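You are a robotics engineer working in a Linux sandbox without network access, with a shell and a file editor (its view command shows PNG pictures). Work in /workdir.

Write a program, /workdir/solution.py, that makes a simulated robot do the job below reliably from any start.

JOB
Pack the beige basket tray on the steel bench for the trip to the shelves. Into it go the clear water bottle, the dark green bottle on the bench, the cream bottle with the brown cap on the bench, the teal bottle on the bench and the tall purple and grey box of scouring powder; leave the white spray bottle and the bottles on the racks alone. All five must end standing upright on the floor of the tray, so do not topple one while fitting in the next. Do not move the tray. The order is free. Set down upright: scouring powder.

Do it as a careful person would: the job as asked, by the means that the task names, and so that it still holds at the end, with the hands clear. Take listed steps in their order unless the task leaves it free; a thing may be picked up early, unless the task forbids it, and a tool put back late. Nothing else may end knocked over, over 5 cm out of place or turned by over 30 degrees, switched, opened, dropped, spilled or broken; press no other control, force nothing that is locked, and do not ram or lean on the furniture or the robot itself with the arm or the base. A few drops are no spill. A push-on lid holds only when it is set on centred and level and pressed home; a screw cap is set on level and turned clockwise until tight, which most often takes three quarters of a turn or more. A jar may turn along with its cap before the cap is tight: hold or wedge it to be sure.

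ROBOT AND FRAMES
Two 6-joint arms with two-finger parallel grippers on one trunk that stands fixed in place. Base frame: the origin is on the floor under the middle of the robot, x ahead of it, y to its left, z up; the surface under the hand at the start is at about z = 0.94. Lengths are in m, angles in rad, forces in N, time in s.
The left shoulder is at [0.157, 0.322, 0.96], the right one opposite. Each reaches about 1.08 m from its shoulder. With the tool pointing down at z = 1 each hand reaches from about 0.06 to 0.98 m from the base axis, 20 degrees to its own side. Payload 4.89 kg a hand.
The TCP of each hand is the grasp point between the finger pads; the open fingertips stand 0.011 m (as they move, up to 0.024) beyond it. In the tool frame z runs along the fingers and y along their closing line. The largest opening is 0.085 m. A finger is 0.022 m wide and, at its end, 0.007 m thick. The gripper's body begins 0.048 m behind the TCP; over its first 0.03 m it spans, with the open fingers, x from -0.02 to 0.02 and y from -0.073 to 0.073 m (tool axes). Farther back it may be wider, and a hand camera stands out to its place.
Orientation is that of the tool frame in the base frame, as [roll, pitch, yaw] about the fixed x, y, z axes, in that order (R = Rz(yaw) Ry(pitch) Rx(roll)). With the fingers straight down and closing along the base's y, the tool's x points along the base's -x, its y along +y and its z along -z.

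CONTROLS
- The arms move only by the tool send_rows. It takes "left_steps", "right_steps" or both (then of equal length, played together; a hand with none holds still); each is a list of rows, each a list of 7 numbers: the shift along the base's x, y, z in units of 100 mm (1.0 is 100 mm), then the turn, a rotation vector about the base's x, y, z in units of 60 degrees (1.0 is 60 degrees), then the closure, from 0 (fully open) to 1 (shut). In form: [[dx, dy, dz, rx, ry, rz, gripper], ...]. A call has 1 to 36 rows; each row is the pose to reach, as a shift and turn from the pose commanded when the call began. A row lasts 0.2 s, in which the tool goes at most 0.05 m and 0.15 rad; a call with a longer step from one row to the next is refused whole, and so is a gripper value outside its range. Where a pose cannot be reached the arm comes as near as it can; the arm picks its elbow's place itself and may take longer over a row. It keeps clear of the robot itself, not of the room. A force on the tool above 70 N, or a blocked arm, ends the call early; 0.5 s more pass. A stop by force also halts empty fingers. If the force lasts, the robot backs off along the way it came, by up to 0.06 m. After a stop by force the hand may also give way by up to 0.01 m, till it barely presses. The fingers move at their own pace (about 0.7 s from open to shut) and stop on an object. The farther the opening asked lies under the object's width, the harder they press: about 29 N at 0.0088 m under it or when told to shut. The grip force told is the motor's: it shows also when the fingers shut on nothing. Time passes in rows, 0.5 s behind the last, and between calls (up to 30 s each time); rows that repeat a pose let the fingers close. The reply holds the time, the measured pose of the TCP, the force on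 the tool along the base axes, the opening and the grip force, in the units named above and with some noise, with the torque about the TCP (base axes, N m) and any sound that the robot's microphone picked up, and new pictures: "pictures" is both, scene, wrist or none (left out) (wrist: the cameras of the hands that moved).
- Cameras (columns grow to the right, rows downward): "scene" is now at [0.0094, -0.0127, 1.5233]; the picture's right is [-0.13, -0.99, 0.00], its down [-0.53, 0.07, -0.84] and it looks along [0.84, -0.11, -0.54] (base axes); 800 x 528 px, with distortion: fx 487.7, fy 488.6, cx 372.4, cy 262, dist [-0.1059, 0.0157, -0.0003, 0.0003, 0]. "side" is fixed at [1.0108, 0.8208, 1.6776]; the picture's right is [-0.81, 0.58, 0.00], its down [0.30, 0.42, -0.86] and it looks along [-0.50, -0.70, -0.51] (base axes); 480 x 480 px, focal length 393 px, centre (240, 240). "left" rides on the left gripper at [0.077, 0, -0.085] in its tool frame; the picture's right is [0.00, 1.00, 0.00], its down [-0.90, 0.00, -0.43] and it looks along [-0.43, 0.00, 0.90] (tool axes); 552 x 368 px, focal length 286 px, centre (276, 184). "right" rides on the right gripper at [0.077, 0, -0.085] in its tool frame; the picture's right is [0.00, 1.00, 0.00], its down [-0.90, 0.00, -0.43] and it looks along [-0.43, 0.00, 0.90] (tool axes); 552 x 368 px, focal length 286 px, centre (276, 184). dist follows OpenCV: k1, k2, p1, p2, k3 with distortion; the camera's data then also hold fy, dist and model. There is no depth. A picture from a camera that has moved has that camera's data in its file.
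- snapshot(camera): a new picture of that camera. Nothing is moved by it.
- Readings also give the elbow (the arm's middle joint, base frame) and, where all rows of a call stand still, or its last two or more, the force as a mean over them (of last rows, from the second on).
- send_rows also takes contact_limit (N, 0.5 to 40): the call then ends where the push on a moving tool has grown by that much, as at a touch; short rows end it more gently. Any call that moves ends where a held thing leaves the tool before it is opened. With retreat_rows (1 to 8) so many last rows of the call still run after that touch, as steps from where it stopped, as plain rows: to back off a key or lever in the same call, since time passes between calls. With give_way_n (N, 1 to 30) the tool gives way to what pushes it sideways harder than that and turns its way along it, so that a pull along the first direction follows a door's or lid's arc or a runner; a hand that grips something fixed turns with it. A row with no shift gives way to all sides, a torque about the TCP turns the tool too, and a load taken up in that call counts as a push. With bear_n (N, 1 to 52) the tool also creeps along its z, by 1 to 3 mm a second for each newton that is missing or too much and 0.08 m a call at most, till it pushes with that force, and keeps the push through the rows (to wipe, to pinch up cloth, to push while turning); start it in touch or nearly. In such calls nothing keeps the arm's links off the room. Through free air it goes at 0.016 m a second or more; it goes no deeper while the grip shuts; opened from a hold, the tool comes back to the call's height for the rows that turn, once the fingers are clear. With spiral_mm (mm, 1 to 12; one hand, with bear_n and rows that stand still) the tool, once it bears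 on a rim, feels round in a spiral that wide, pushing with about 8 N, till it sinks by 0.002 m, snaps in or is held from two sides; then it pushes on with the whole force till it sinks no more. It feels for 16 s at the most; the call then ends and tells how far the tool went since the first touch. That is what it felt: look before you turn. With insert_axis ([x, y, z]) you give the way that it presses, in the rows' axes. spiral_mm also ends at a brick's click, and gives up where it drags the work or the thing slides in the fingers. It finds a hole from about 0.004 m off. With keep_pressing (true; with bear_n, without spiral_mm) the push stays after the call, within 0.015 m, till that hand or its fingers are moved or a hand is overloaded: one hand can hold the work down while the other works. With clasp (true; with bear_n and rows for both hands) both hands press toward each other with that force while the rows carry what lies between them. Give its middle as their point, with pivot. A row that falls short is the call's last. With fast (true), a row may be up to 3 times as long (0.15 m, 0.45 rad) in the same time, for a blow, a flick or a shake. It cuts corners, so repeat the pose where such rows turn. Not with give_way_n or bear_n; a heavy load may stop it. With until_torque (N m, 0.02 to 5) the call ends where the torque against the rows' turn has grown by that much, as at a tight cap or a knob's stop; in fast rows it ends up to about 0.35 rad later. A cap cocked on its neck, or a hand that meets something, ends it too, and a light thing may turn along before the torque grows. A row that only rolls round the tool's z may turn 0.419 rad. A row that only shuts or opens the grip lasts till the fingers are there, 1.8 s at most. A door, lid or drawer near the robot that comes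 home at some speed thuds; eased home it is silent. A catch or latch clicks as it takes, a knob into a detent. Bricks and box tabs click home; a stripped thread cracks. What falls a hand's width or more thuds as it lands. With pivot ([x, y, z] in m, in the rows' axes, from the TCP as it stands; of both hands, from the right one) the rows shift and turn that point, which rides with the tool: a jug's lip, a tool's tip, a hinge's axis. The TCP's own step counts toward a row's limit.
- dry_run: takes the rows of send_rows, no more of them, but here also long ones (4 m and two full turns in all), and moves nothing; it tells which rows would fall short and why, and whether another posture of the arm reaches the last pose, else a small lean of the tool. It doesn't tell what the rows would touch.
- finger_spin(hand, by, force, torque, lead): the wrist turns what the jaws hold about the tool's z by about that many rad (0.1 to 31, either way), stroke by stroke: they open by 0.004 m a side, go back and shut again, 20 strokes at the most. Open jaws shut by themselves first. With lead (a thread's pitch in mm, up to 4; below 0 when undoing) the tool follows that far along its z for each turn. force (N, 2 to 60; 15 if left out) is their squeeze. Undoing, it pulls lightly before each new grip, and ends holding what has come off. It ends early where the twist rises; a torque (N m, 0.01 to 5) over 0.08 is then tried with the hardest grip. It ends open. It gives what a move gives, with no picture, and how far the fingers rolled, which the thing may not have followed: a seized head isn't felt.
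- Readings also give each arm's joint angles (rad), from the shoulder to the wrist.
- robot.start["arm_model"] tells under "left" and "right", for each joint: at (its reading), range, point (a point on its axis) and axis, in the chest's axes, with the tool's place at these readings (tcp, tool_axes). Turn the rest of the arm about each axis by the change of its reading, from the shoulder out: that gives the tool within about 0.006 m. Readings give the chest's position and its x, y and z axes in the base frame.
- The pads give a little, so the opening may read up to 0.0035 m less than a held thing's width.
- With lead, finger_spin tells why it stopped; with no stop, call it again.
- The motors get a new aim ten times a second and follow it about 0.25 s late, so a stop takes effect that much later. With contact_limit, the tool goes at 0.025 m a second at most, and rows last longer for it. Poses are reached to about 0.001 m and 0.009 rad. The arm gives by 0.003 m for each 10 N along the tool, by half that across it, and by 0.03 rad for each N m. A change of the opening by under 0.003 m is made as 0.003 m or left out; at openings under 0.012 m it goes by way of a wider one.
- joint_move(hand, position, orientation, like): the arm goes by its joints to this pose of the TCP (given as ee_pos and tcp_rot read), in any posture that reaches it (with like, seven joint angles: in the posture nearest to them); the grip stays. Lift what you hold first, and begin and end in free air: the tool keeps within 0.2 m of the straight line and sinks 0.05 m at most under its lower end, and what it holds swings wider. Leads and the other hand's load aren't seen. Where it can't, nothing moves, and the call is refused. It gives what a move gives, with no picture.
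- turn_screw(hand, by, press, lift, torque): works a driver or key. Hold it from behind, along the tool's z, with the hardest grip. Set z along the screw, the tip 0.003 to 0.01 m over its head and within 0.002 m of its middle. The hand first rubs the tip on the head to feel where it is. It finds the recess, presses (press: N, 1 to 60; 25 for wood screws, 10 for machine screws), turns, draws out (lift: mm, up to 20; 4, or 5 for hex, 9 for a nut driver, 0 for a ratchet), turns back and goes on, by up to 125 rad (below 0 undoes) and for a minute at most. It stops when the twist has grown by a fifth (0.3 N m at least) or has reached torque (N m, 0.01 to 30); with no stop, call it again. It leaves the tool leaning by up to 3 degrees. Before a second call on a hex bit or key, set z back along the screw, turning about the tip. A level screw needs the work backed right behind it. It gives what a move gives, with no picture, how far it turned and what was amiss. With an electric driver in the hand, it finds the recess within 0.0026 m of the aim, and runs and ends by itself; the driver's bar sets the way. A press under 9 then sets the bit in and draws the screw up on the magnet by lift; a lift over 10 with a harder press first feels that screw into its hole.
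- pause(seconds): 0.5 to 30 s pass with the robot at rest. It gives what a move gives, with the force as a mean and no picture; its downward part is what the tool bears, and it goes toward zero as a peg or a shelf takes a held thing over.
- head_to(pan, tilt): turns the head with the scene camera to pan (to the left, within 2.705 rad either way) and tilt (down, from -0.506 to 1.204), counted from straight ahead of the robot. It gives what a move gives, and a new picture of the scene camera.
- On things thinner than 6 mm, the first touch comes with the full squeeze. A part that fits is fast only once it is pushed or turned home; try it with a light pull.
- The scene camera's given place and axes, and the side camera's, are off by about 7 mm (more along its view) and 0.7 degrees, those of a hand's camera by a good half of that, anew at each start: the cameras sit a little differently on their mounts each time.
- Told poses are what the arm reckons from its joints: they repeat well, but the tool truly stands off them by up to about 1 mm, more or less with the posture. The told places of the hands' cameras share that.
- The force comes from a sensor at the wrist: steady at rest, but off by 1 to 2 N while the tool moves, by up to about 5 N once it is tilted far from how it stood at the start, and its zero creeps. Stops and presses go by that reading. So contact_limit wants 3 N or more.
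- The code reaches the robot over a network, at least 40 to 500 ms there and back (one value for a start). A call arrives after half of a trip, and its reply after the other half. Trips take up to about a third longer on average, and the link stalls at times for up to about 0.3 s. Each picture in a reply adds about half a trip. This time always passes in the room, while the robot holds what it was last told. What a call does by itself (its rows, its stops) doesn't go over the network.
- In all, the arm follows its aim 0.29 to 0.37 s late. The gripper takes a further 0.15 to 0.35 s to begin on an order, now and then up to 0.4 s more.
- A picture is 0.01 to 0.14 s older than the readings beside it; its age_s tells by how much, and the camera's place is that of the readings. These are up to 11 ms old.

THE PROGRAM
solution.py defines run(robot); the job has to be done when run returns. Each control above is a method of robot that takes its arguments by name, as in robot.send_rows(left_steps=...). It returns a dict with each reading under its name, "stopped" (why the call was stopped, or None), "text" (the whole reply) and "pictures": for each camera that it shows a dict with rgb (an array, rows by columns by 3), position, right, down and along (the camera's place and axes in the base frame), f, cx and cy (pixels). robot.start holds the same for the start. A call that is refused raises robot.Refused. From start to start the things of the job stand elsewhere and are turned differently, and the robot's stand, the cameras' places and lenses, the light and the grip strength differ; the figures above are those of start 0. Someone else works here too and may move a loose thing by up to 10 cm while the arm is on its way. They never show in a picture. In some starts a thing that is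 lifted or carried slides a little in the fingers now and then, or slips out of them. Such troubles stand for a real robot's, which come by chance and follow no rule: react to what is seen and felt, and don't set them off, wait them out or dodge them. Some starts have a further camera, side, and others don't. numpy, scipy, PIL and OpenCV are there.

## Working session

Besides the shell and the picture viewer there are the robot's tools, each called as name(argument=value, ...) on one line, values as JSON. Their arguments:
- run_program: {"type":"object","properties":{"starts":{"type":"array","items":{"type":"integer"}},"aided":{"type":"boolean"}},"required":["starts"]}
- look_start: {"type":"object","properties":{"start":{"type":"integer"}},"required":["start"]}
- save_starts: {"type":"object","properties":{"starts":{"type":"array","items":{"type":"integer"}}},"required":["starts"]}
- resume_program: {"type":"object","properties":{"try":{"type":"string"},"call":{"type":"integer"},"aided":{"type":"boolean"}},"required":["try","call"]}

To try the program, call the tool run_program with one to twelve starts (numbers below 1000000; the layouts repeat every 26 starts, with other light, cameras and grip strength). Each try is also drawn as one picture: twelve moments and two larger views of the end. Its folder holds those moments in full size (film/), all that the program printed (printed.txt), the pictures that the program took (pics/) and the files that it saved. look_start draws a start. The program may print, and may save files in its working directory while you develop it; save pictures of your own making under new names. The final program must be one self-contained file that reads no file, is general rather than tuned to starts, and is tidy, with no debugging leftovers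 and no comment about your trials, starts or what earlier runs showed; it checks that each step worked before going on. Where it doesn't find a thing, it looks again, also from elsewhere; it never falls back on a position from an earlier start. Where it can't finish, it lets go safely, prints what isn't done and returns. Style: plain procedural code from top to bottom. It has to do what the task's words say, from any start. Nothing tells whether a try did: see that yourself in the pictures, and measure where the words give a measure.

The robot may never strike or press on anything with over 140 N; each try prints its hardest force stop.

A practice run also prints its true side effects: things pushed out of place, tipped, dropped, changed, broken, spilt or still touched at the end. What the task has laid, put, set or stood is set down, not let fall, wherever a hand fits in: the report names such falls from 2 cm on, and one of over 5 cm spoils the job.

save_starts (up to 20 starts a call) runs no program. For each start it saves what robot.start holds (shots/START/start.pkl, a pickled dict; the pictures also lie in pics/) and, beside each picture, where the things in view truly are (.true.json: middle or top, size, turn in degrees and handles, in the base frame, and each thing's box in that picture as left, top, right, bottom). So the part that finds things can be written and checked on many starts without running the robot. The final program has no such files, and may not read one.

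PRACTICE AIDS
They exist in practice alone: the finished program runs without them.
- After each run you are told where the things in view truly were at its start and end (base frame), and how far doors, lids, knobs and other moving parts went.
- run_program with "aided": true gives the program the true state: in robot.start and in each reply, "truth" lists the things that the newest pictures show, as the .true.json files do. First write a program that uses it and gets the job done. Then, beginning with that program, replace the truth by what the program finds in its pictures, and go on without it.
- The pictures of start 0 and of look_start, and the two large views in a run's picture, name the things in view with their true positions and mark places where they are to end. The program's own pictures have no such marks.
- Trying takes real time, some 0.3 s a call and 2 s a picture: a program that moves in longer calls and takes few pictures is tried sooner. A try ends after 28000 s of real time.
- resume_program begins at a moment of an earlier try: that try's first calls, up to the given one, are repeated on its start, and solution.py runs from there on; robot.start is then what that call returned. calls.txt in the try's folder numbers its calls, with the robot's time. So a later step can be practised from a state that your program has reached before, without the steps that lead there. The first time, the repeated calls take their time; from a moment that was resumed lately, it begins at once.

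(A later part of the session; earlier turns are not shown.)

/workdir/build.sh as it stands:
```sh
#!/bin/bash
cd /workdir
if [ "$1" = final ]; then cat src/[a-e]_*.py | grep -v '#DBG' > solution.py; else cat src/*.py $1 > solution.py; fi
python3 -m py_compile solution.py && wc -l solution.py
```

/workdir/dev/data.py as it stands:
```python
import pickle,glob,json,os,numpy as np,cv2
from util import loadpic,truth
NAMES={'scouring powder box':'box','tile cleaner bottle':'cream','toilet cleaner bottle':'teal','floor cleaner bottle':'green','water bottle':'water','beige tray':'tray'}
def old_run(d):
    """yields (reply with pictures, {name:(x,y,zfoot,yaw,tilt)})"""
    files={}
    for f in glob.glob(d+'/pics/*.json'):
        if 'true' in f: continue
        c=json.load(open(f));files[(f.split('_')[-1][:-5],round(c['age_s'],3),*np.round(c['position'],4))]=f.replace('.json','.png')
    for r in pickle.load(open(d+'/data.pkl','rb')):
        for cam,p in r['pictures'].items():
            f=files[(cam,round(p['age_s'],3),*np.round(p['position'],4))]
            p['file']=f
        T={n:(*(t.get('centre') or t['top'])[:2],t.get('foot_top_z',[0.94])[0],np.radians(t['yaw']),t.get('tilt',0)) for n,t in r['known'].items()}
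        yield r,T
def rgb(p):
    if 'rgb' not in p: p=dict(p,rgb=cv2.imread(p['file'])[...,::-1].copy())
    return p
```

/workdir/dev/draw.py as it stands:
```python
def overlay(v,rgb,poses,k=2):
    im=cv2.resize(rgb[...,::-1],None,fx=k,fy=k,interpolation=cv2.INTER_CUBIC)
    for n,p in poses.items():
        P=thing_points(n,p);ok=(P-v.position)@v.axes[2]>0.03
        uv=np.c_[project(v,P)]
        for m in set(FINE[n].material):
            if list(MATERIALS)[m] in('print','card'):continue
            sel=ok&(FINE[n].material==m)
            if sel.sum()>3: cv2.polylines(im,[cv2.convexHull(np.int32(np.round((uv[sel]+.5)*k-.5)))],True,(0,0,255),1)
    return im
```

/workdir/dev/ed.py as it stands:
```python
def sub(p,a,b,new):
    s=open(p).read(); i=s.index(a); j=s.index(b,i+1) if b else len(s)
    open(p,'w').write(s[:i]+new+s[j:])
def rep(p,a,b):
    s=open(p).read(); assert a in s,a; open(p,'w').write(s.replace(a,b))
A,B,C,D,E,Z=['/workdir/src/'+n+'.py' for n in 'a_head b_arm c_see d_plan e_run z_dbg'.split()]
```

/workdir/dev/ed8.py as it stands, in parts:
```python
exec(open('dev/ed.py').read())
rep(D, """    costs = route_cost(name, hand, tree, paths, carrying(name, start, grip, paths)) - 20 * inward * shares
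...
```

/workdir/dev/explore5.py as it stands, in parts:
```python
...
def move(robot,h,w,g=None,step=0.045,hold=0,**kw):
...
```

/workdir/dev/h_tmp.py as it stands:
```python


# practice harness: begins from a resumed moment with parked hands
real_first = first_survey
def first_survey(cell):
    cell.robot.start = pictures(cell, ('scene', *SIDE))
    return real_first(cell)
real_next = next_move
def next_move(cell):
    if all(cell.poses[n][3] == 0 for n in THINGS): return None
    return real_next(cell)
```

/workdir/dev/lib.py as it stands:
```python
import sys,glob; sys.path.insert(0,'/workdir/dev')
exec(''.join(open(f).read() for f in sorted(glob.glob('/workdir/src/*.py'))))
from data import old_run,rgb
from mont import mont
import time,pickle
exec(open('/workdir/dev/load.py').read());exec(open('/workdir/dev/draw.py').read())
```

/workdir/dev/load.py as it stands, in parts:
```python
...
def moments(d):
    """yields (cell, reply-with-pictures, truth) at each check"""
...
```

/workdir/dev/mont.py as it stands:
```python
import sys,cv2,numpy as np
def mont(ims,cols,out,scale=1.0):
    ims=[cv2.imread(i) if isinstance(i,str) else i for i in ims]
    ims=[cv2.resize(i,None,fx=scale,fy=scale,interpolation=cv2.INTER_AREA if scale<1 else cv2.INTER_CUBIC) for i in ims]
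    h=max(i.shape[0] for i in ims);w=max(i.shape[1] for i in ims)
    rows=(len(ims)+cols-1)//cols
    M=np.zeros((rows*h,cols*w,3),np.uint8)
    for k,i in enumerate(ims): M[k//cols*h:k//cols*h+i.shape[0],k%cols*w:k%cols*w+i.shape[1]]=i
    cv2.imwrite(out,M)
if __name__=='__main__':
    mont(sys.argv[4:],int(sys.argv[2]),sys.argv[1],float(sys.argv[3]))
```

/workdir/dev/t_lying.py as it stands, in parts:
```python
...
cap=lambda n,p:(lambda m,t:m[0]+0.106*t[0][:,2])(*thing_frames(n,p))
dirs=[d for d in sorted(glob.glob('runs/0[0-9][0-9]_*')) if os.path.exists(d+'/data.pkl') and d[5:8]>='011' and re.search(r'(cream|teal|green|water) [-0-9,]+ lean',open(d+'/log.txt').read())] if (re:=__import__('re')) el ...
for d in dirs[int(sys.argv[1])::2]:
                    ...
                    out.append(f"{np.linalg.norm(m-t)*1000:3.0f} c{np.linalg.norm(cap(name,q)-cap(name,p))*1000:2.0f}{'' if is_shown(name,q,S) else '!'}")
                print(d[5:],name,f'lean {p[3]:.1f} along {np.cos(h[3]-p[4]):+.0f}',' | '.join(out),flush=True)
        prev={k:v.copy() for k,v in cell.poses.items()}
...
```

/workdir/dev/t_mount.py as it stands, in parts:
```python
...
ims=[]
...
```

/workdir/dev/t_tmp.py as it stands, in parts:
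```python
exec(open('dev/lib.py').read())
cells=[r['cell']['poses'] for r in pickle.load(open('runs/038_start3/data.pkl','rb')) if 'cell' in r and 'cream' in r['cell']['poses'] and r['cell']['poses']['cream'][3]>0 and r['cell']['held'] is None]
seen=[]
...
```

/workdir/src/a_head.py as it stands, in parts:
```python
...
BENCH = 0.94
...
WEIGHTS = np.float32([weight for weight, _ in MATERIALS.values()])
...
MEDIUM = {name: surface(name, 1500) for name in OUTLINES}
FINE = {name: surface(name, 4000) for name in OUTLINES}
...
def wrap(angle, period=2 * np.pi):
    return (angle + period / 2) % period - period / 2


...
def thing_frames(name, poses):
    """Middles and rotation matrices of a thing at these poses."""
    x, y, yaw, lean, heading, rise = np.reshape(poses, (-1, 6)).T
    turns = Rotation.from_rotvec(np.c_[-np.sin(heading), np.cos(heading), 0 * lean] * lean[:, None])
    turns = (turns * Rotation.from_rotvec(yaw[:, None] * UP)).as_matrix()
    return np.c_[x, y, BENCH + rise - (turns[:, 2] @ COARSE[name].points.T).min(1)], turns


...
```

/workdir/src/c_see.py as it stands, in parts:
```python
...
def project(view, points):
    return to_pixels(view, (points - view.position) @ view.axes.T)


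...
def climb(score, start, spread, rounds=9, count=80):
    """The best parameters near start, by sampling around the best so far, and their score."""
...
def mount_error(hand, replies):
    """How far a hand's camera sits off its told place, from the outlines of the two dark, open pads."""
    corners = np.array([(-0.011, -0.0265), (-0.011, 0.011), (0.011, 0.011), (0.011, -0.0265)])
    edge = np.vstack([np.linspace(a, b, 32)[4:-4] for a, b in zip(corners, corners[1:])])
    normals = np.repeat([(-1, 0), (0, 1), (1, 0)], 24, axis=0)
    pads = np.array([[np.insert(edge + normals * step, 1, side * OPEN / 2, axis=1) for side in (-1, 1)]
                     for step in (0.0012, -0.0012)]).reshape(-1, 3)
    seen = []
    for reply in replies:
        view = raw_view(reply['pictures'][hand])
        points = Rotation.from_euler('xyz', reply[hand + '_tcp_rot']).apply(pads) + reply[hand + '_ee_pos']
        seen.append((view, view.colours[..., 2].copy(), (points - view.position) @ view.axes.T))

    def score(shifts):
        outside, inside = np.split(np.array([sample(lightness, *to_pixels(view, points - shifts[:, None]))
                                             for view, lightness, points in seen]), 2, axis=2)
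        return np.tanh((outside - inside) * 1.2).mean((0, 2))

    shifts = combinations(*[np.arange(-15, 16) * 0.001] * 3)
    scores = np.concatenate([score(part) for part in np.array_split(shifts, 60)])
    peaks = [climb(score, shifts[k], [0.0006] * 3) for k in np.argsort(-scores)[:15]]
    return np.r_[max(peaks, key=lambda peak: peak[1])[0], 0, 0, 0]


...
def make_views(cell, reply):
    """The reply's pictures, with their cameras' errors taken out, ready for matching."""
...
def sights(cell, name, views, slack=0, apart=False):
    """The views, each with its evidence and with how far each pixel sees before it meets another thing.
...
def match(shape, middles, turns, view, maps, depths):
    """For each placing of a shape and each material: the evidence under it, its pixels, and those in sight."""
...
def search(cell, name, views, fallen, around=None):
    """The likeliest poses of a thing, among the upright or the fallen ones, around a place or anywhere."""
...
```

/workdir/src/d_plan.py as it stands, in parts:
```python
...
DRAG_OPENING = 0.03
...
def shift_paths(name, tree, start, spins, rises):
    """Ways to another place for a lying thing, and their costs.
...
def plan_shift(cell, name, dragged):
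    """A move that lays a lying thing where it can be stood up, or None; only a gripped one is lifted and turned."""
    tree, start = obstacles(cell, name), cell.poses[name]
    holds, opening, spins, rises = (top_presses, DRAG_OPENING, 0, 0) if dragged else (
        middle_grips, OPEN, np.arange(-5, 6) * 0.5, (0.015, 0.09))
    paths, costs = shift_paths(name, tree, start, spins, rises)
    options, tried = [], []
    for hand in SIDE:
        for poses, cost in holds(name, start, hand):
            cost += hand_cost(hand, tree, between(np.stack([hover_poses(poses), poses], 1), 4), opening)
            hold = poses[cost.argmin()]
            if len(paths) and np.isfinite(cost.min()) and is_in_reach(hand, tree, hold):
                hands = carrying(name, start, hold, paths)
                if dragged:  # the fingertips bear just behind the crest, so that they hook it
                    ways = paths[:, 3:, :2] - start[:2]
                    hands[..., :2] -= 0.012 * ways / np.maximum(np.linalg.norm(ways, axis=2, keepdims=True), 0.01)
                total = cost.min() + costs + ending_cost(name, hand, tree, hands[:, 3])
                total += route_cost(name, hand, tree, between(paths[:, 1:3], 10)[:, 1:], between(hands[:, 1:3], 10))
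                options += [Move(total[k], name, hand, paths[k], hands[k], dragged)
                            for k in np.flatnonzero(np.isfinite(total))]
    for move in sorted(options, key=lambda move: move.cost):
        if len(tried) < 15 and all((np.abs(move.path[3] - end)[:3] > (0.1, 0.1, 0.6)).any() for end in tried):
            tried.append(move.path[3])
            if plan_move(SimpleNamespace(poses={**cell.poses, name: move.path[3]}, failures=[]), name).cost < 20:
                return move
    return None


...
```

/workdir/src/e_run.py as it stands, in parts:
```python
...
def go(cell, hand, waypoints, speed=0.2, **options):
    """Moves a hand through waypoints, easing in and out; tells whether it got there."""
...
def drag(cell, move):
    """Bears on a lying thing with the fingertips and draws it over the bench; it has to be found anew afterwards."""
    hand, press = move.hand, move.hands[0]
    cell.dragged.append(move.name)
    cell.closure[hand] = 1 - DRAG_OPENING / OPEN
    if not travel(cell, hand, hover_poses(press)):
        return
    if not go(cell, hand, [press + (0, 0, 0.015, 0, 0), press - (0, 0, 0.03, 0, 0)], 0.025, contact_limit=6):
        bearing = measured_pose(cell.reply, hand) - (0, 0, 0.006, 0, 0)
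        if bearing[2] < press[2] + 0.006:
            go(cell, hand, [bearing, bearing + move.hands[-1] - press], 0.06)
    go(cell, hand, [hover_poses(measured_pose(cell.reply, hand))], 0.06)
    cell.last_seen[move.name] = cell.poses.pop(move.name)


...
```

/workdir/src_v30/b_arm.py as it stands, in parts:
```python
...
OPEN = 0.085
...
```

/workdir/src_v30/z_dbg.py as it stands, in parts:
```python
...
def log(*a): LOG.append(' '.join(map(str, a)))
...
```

```bash
cd /workdir; cat > dev/t_roll.py <<'E'
exec(open('dev/lib.py').read())
import os,re
def fit2(name,pose,seen,spread,prior):
    shift,turn=spread;sp=np.array([shift,shift,turn,turn/3,turn/3,0])
    def score(poses):
        frames=thing_frames(name,poses)
        s=sum(match(MEDIUM[name],*frames,*sight)[0]@WEIGHTS for sight in seen)
        return s-np.abs(s)*prior*np.sin(2*(poses[:,2]-poses[:,4]))**2
    return climb(score,pose,sp)[0]
dirs=[d for d in sorted(glob.glob('runs/0[0-9][0-9]_*')) if os.path.exists(d+'/data.pkl') and d[5:8]>='011' and re.search(r'(cream|teal|green|box) [-0-9,]+ lean',open(d+'/log.txt').read())]
for d in dirs[int(sys.argv[1])::2]:
    done=[]
    try:
      for cell,reply,known in moments(d):
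        if len(reply['pictures'])!=3: continue
        for name in ('cream','teal','green','box'):
          if name in cell.poses and cell.poses[name][3]>0 and name in known:
            p=cell.poses[name];t=np.array(known[name]['centre'])
            if any(np.linalg.norm(t-u)<0.02 for u in done): continue
            done.append(t);V=make_views(cell,reply);S=sights(cell,name,V);out=[]
            for q in (p,*[fit2(name,p,S,(0.005,0.15),k) for k in (0,0.05,0.15)]):
                m,R=thing_frames(name,q);m=m[0]-(0.01*R[0][:,2] if name=='box' else 0)
                out.append(f"{np.linalg.norm(m-t)*1000:3.0f} r{np.degrees(wrap(q[2]-q[4],np.pi/2)):3.0f} l{np.degrees(q[3])-known[name].get('tilt',0):3.0f}")
            print(f'{d[5:]:13}{name:6}',f'lean {p[3]:.1f}',' | '.join(out),flush=True)
    except Exception as e: print(d,repr(e)[:60])
E
(OMP_NUM_THREADS=1 timeout 570 python3 dev/t_roll.py 0 > dev/o1.txt 2>&1 & OMP_NUM_THREADS=1 timeout 570 python3 dev/t_roll.py 1 > dev/o2.txt 2>&1; wait); cat dev/o1.txt dev/o2.txt | sort -k2,2 -k1,1 | cut -c1-110
```

```text
035_start1   cream  lean 1.6   3 r -0 l -0 |   3 r -0 l -0 |   3 r -0 l -0 |   3 r -0 l -0
035_start2   cream  lean 1.6   3 r -1 l  0 |   3 r -1 l  1 |   4 r -2 l  0 |   4 r -2 l  0
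035_start8   cream  lean 1.6   1 r -0 l -0 |   1 r -0 l -0 |   1 r -0 l -0 |   1 r -0 l -0
035_start8   cream  lean 1.6   1 r -3 l -1 |   2 r -4 l -0 |   2 r -3 l -0 |   2 r -3 l -0
035_start8   cream  lean 1.6   3 r -0 l  0 |   3 r -0 l  0 |   3 r -0 l  0 |   3 r -0 l  0
036_start2   cream  lean 1.7   7 r -3 l  5 |   7 r -3 l  5 |   7 r -3 l  5 |   7 r -3 l  5
036_start2   cream  lean 1.7  11 r -7 l  7 |   6 r -5 l  4 |   7 r -5 l  4 |   5 r -4 l  4
038_start3   cream  lean 1.7  12 r 24 l  5 |  12 r 24 l  5 |  11 r 20 l  5 |   8 r 17 l  4
038_start4   cream  lean 1.6   2 r -0 l -0 |   2 r -0 l -0 |   2 r -0 l -0 |   2 r -0 l -0
038_start3   teal   lean 1.6   4 r -2 l  1 |   4 r -2 l  1 |   4 r -1 l  1 |   4 r -1 l  1
038_start3   teal   lean 1.6   5 r -2 l  2 |   5 r -2 l  2 |   5 r -2 l  2 |   5 r -2 l  2
038_start10  cream  lean 1.6   2 r -1 l  1 |   2 r -1 l  1 |   2 r -1 l  1 |   2 r -0 l  1
038_start14  cream  lean 1.6   2 r -1 l  1 |   2 r -1 l  1 |   2 r -1 l  1 |   2 r -1 l  1
038_start14  cream  lean 1.6   4 r -4 l  2 |   4 r -4 l  2 |   4 r -4 l  2 |   2 r -1 l  1
038_start16  cream  lean 1.6   2 r  2 l  1 |   2 r  2 l  1 |   2 r  2 l  1 |   2 r  1 l  1
035_start13  teal   lean 1.6   5 r -2 l -0 |   5 r -2 l -0 |   5 r -2 l -0 |   5 r -2 l -0
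037_start13  teal   lean 1.6   3 r  5 l  1 |   3 r  5 l  1 |   3 r  5 l  2 |   3 r  4 l  1
037_start13  teal   lean 1.6   4 r  2 l  1 |   3 r  2 l  1 |   3 r  2 l  1 |   3 r  1 l  1
019_start200 box    lean 1.6   4 r -2 l  1 |   3 r -2 l  1 |   4 r -2 l  1 |   4 r -1 l  1
019_start203 box    lean 1.6   3 r -0 l  0 |   3 r -0 l  0 |   3 r -0 l  0 |   3 r -0 l  0
019_start207 box    lean 1.6   2 r -0 l  0 |   2 r -0 l -0 |   2 r -0 l  0 |   2 r -0 l  0
022_start214 box    lean 1.6   8 r -0 l  0 |   8 r -0 l  0 |   8 r -0 l  0 |   8 r -0 l  0
023_start214 box    lean 1.6   8 r  0 l -0 |   8 r -0 l  0 |   8 r -0 l  0 |   8 r  0 l -0
023_start214 box    lean 1.6   8 r -0 l  0 |   8 r -0 l  0 |   8 r  0 l  0 |   8 r  0 l  0
023_start214 box    lean 1.6   8 r -0 l  0 |   8 r -0 l -0 |   7 r  0 l  0 |   8 r -0 l  0
024_start214 box    lean 1.6   2 r -0 l  0 |   9 r  0 l -0 |   9 r  0 l -0 |   9 r  0 l -0
024_start214 box    lean 1.6   7 r -0 l  0 |   8 r -0 l  0 |   8 r -0 l  0 |   8 r -0 l  0
024_start214 box    lean 1.6   8 r  0 l -0 |   8 r  0 l -0 |   8 r  0 l -0 |   8 r  0 l -0
025_start200 box    lean 1.6   2 r -1 l  1 |   5 r -1 l -2 |   5 r -2 l -2 |   5 r -0 l -2
025_start200 box    lean 1.6   4 r -1 l  1 |   5 r -1 l  1 |   5 r -1 l  1 |   5 r -1 l  1
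025_start216 box    lean 1.6   3 r  0 l  0 |   3 r  0 l  0 |   3 r  0 l  0 |   2 r  0 l  0
025_start217 box    lean 1.6   3 r -0 l  1 |   2 r  1 l -1 |   2 r  1 l -1 |   3 r  1 l -1
025_start217 box    lean 1.6   3 r -0 l  1 |   3 r -1 l  1 |   3 r -1 l  1 |   3 r -1 l  1
025_start219 box    lean 1.6   2 r  0 l  1 |   2 r  0 l  1 |   2 r  0 l  1 |   2 r  0 l  1
025_start221 box    lean 1.6   4 r  1 l  1 |   4 r  1 l  1 |   4 r  1 l  1 |   4 r  1 l  1
025_start221 box    lean 1.6   4 r  1 l  1 |   4 r -1 l -1 |   4 r -1 l -1 |   4 r -0 l -1
025_start221 box    lean 1.6   5 r  0 l -1 |   5 r  2 l -1 |   5 r  0 l -1 |   5 r  0 l -1
017_start134 cream  lean 1.6   2 r -1 l  1 |   2 r -1 l  1 |   2 r -1 l  1 |   2 r -1 l  1
017_start152 cream  lean 1.6   3 r -2 l  0 |   3 r -2 l  0 |   3 r -2 l  0 |   3 r -1 l  0
034_start257 cream  lean 1.6   3 r  2 l  2 |   3 r  2 l  2 |   4 r  1 l  2 |   4 r  1 l  2
011_start130 green  lean 1.4   5 r 38 l -3 |   5 r 38 l -3 |   5 r 38 l -3 |   5 r 35 l -2
011_start131 green  lean 1.6   1 r  2 l  0 |   1 r  2 l  0 |   1 r  2 l  1 |   1 r  2 l  1
011_start133 green  lean 1.3   5 r 33 l -2 |   4 r 31 l -1 |   4 r 30 l -2 |   2 r 26 l -3
011_start135 green  lean 1.6   5 r -4 l  1 |   5 r -4 l  1 |   5 r -3 l  0 |   4 r -3 l  0
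017_start131 green  lean 1.6   1 r  2 l -0 |   1 r  2 l -0 |   1 r  2 l -0 |   1 r  2 l -0
017_start132 green  lean 1.2   3 r -2 l -1 |   3 r -2 l -1 |   3 r -2 l -1 |   3 r -2 l -1
017_start132 green  lean 1.6   2 r  3 l  1 |   2 r  3 l  1 |   2 r  2 l  1 |   2 r  2 l  1
011_start132 teal   lean 1.6   3 r  3 l -2 |   3 r  0 l -1 |   3 r  0 l -1 |   3 r  1 l -1
011_start133 teal   lean 1.6   2 r-14 l -1 |   1 r-14 l -1 |   1 r-14 l -0 |   3 r -9 l -2
011_start135 teal   lean 1.6   7 r 10 l  2 |   7 r 10 l  2 |   6 r  8 l  1 |   6 r  8 l  2
017_start130 teal   lean 1.6   3 r  8 l -2 |   3 r  8 l -2 |   4 r  6 l -2 |   4 r  5 l -3
017_start132 teal   lean 1.6   2 r -2 l -1 |   2 r -2 l -1 |   2 r -2 l -1 |   2 r -2 l -1
017_start133 teal   lean 1.5   2 r-13 l  0 |   2 r-12 l  0 |   2 r-12 l  0 |   3 r-10 l  0
017_start134 teal   lean 1.6   2 r -3 l  0 |   2 r -3 l -0 |   2 r -3 l -0 |   2 r -3 l -0
017_start135 teal   lean 0.6   5 r  2 l -1 |   5 r  2 l -1 |   5 r  2 l -1 |   5 r  2 l -1
017_start147 teal   lean 1.6   5 r  2 l  1 |   5 r  2 l  1 |   5 r  2 l  1 |   5 r  2 l  1
017_start152 teal   lean 1.6   3 r  5 l -2 |   3 r  5 l -2 |   3 r  5 l -2 |   3 r  4 l -2
035_start228 teal   lean 1.6   4 r -0 l -0 |   4 r -0 l -0 |   4 r -0 l -0 |   4 r -0 l -0
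```

```bash
cd /workdir; python3 - <<'E'
exec(open('dev/ed.py').read())
rep(D,'''    holds, opening, spins, rises = (top_presses, DRAG_OPENING, 0, 0) if dragged else (
        middle_grips, OPEN, np.arange(-5, 6) * 0.5, (0.015, 0.09))
    paths, costs = shift_paths(name, tree, start, spins, rises)
''','''    if dragged:
        holds, opening, spacing = top_presses, DRAG_OPENING, 0.05
        paths, costs = shift_paths(name, tree, start, 0, 0)
    else:
        holds, opening, spacing = middle_grips, OPEN, 0.1
        paths, costs = shift_paths(name, tree, start, np.arange(-5, 6) * 0.5, (0.015, 0.09))
''')
rep(D,"if len(tried) < 15 and all((np.abs(move.path[3] - end)[:3] > (0.1, 0.1, 0.6)).any() for end in tried):","if len(tried) < 20 and all((np.abs(move.path[3] - end)[:3] > (spacing, spacing, 0.6)).any() for end in tried):")
rep(E,"    if not go(cell, hand, [press + (0, 0, 0.015, 0, 0), press - (0, 0, 0.03, 0, 0)], 0.025, contact_limit=6):\n",
"    way_down = [press + (0, 0, 0.015, 0, 0), np.r_[press[:2], BENCH + 0.06, press[3:]]]\n    if not go(cell, hand, way_down, 0.025, contact_limit=6):\n")
E
./build.sh dev/h_tmp.py; grep -m2 "0.4  -0.5" runs/038_start3/log.txt | cut -c1-60; awk '$2>30 && $2<75' runs/038_start3/calls.txt | tr '\n' ';'
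```

```text
1407 solution.py
    t=6.9 right n=11 [ 0.4  -0.5   1.42] [ 0  1  1 -3  0] w=
    t=150.1 right n=16 [ 0.4  -0.5   1.42] [ 0  0  0 -3 -3] 
10 32.7 s send_rows;11 33.0 s snapshot;12 33.4 s snapshot;13 36.1 s send_rows;14 41.6 s send_rows;15 41.9 s snapshot;16 45.5 s send_rows;17 48.5 s send_rows;18 50.9 s send_rows;19 53.0 s send_rows;20 55.4 s send_rows;21 59.9 s send_rows;22 60.2 s snapshot;23 60.6 s snapshot;24 61.0 s snapshot;25 74.6 s send_rows;26 74.9 s snapshot;
```

resume_program(try="038_start3", call=21, aided=true)

```text
start 3: the program ran to its end; ended at 300 s after 98 calls; force stops 0; side effects: spare tile cleaner tipped; picture: runs/039_start3/film.png
truly, at the start (base frame, m): scouring powder box middle [0.573, 0.295, 1.04], turned -69.0 degrees; beige tray top [0.65, -0.05, 0.943], turned -90.0 degrees; tile cleaner bottle middle [0.876, -0.189, 1.051], turned 180.0 degrees; toilet cleaner bottle middle [0.902, -0.422, 1.051], turned -144.0 degrees; floor cleaner bottle middle [0.726, -0.321, 1.051], turned 91.0 degrees; water bottle middle [0.462, 0.218, 1.046], turned 162.0 degrees; lid middle [0.462, 0.218, 1.15], turned 162.0 degrees; bottle cap middle [0.726, -0.321, 1.156], turned 91.0 degrees; basket tray middle [0.65, -0.05, 0.978], turned -90.0 degrees; bottle cap middle [0.876, -0.189, 1.156], turned 180.0 degrees; bottle cap middle [0.902, -0.422, 1.156], turned -144.0 degrees
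truly, at the end (base frame, m): scouring powder box middle [0.708, 0.043, 1.043], turned -89.0 degrees; beige tray top [0.65, -0.05, 0.943], turned -90.0 degrees; tile cleaner bottle middle [0.877, -0.041, 0.966], turned 180.0 degrees; toilet cleaner bottle middle [0.704, -0.154, 1.054], turned 166.0 degrees; floor cleaner bottle middle [0.576, -0.141, 1.054], turned 115.0 degrees; water bottle middle [0.585, 0.046, 1.049], turned 162.0 degrees
truly, parts that move: printer switch turns from 8 (shut) to -8 (open) degrees: 8 at the start, 8 to 8 on the way, 8 at the end; price checker switch turns from 8 (shut) to -8 (open) degrees: 8 at the start, 8 to 8 on the way, 8 at the end; printer lid turns from 0 (shut) to 100 (open) degrees: -0 at the start, -0 to -0 on the way, -0 at the end; top drawer unit drawer slides from 0 (shut) to 465 (open) mm: 0 at the start, 0 to 0 on the way, 0 at the end; print key slides from 0 (shut) to 3 (open) mm: -0 at the start, -0 to -0 on the way, -0 at the end
Not standing in the tray: cream bottle
cpu 61s moves 4 slips 0 FOUND:cream
```

```bash
cd /workdir; for d in runs/039*; do echo == $d; grep -v "shown\|locate\|look\|   err" $d/log.txt | awk '/^MOVE/{n=0; d=($0 !~ / 0\. +[-0-9. ]+ 0\.(003)? *\] /); if(!d){printf "%s; ", $2}} {n++} (d && /^MOVE/) || /FOUND|MOVED|LOST|DROP/ || (d && n==4)' | cut -c1-140; echo; done
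```

```text
== runs/039_start3
   FOUND cream [ 0.866 -0.042  3.526  1.725  1.512  0.   ]
box; teal; green; water; 
```

```bash
cd /workdir; sed -i 's/038_start3/039_start3/' dev/t_tmp.py; python3 dev/t_tmp.py | head -10; grep -h "locate cream True" runs/039_start3/log.txt runs/038_start3/log.txt | head; cat > dev/t_tmp2.py <<'E'
exec(open('dev/lib.py').read())
for cell,reply,known in moments('runs/038_start3'):
    if 'cream' in cell.poses and cell.poses['cream'][3]>0:
        V=make_views(cell,reply);p=cell.poses['cream'];q=np.r_[0.877,-0.041,np.pi,1.59,np.pi/2,0];ims=[]
        S=sights(cell,'cream',V)
        for v,s in zip(V,S):
            print(v.camera,[np.round(match(FINE['cream'],*thing_frames('cream',x),*s)[0]@WEIGHTS) for x in (p,q)])
            for x in (p,q):
                im=overlay(v,reply['pictures'][v.camera]['rgb'],{'cream':x},3);u,w=np.ravel(project(v,np.r_[q[:2],0.97]))*3
                im=cv2.copyMakeBorder(im,200,200,200,200,0);ims.append(im[int(w)+80:int(w)+320,int(u):int(u)+400])
        mont(ims,2,'dev/m.png');break
E
python3 dev/t_tmp2.py
```

```text
{'tray': [0.65, -0.05], 'box': [0.57, 0.3], 'teal': [0.9, -0.42], 'green': [0.72, -0.32], 'water': [0.46, 0.22], 'cream': [0.87, -0.04]}
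  ends [[-0.28, -0.14], [-0.28, 0.0], [-0.21, 0.0], [-0.14, 0.0], [-0.14, 0.14], [0.0, -0.21], [0.0, -0.14], [0.0, -0.07], [0.0, 0.0], [0.0, 0.07], [0.0, 0.14], [0.0, 0.21], [0.07, -0.21], [0.07, -0.14], [0.07, -0.07], [0.07, 0.0], [0.07, 0.07], [0.07, 0.14], [0.07, 0.21]]
  raisable [[-0.28, 0.0], [-0.21, 0.0], [-0.14, 0.0], [-0.14, 0.14], [0.0, 0.21]]
   left [ 0.86 -0.06  1.06 -0.52  0.5 ] 1.3 True [[0.0, 0.0], [0.0, 0.07], [0.0, 0.14], [0.0, 0.21], [0.07, 0.07], [0.07, 0.14], [0.07, 0.21]]
   left [ 0.86 -0.06  1.06 -1.02  0.6 ] 1.5 True [[0.0, 0.0], [0.0, 0.07], [0.0, 0.14], [0.0, 0.21], [0.07, 0.14], [0.07, 0.21]]
   left [ 0.86 -0.03  1.06 -0.02  0.6 ] 2.9 True [[0.0, 0.0], [0.0, 0.07], [0.0, 0.14], [0.0, 0.21], [0.07, 0.07], [0.07, 0.14], [0.07, 0.21]]
   right [ 0.87 -0.06  1.06  0.44  0.4 ] 0.9 True [[0.0, -0.14], [0.0, -0.07], [0.0, 0.0], [0.0, 0.07], [0.07, -0.21], [0.07, -0.14], [0.07, -0.07]]
   right [ 0.87 -0.06  1.06 -0.06  0.4 ] 0.8 True [[0.0, -0.14], [0.0, -0.07], [0.0, 0.0], [0.07, -0.21], [0.07, -0.14]]
   right [ 0.87 -0.06  1.06  0.94  0.4 ] 0.9 True [[0.0, -0.21], [0.0, -0.14], [0.0, -0.07], [0.0, 0.0], [0.0, 0.07], [0.07, -0.21]]
{'tray': [0.65, -0.05], 'box': [0.71, 0.04], 'teal': [0.9, -0.42], 'green': [0.72, -0.32], 'water': [0.46, 0.22], 'cream': [0.87, -0.04]}
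   locate cream True [0.27  0.241 2.723 1.391 1.947 0.   ] 98
   locate cream True [0.269 0.244 2.724 1.377 1.941 0.   ] 100
   locate cream True [ 0.326  0.226 -0.499  1.741 -0.309  0.   ] 24
   locate cream True [ 0.866 -0.041  3.542  1.732  1.495  0.   ] 149
   locate cream True [ 0.866 -0.042  3.526  1.725  1.512  0.   ] 150
   locate cream True [0.269 0.237 2.836 1.39  1.992 0.   ] 141
   locate cream True [ 0.877 -0.042  3.634  1.65   1.61   0.   ] 77
   locate cream True [ 0.875 -0.043  3.579  1.673  1.585  0.   ] 79
   locate cream True [ 0.872 -0.044  0.396  1.724  1.481  0.   ] 77
scene [array([1311.], dtype=float32), array([987.], dtype=float32)]
left [array([693.], dtype=float32), array([626.], dtype=float32)]
right [array([657.], dtype=float32), array([560.], dtype=float32)]
```

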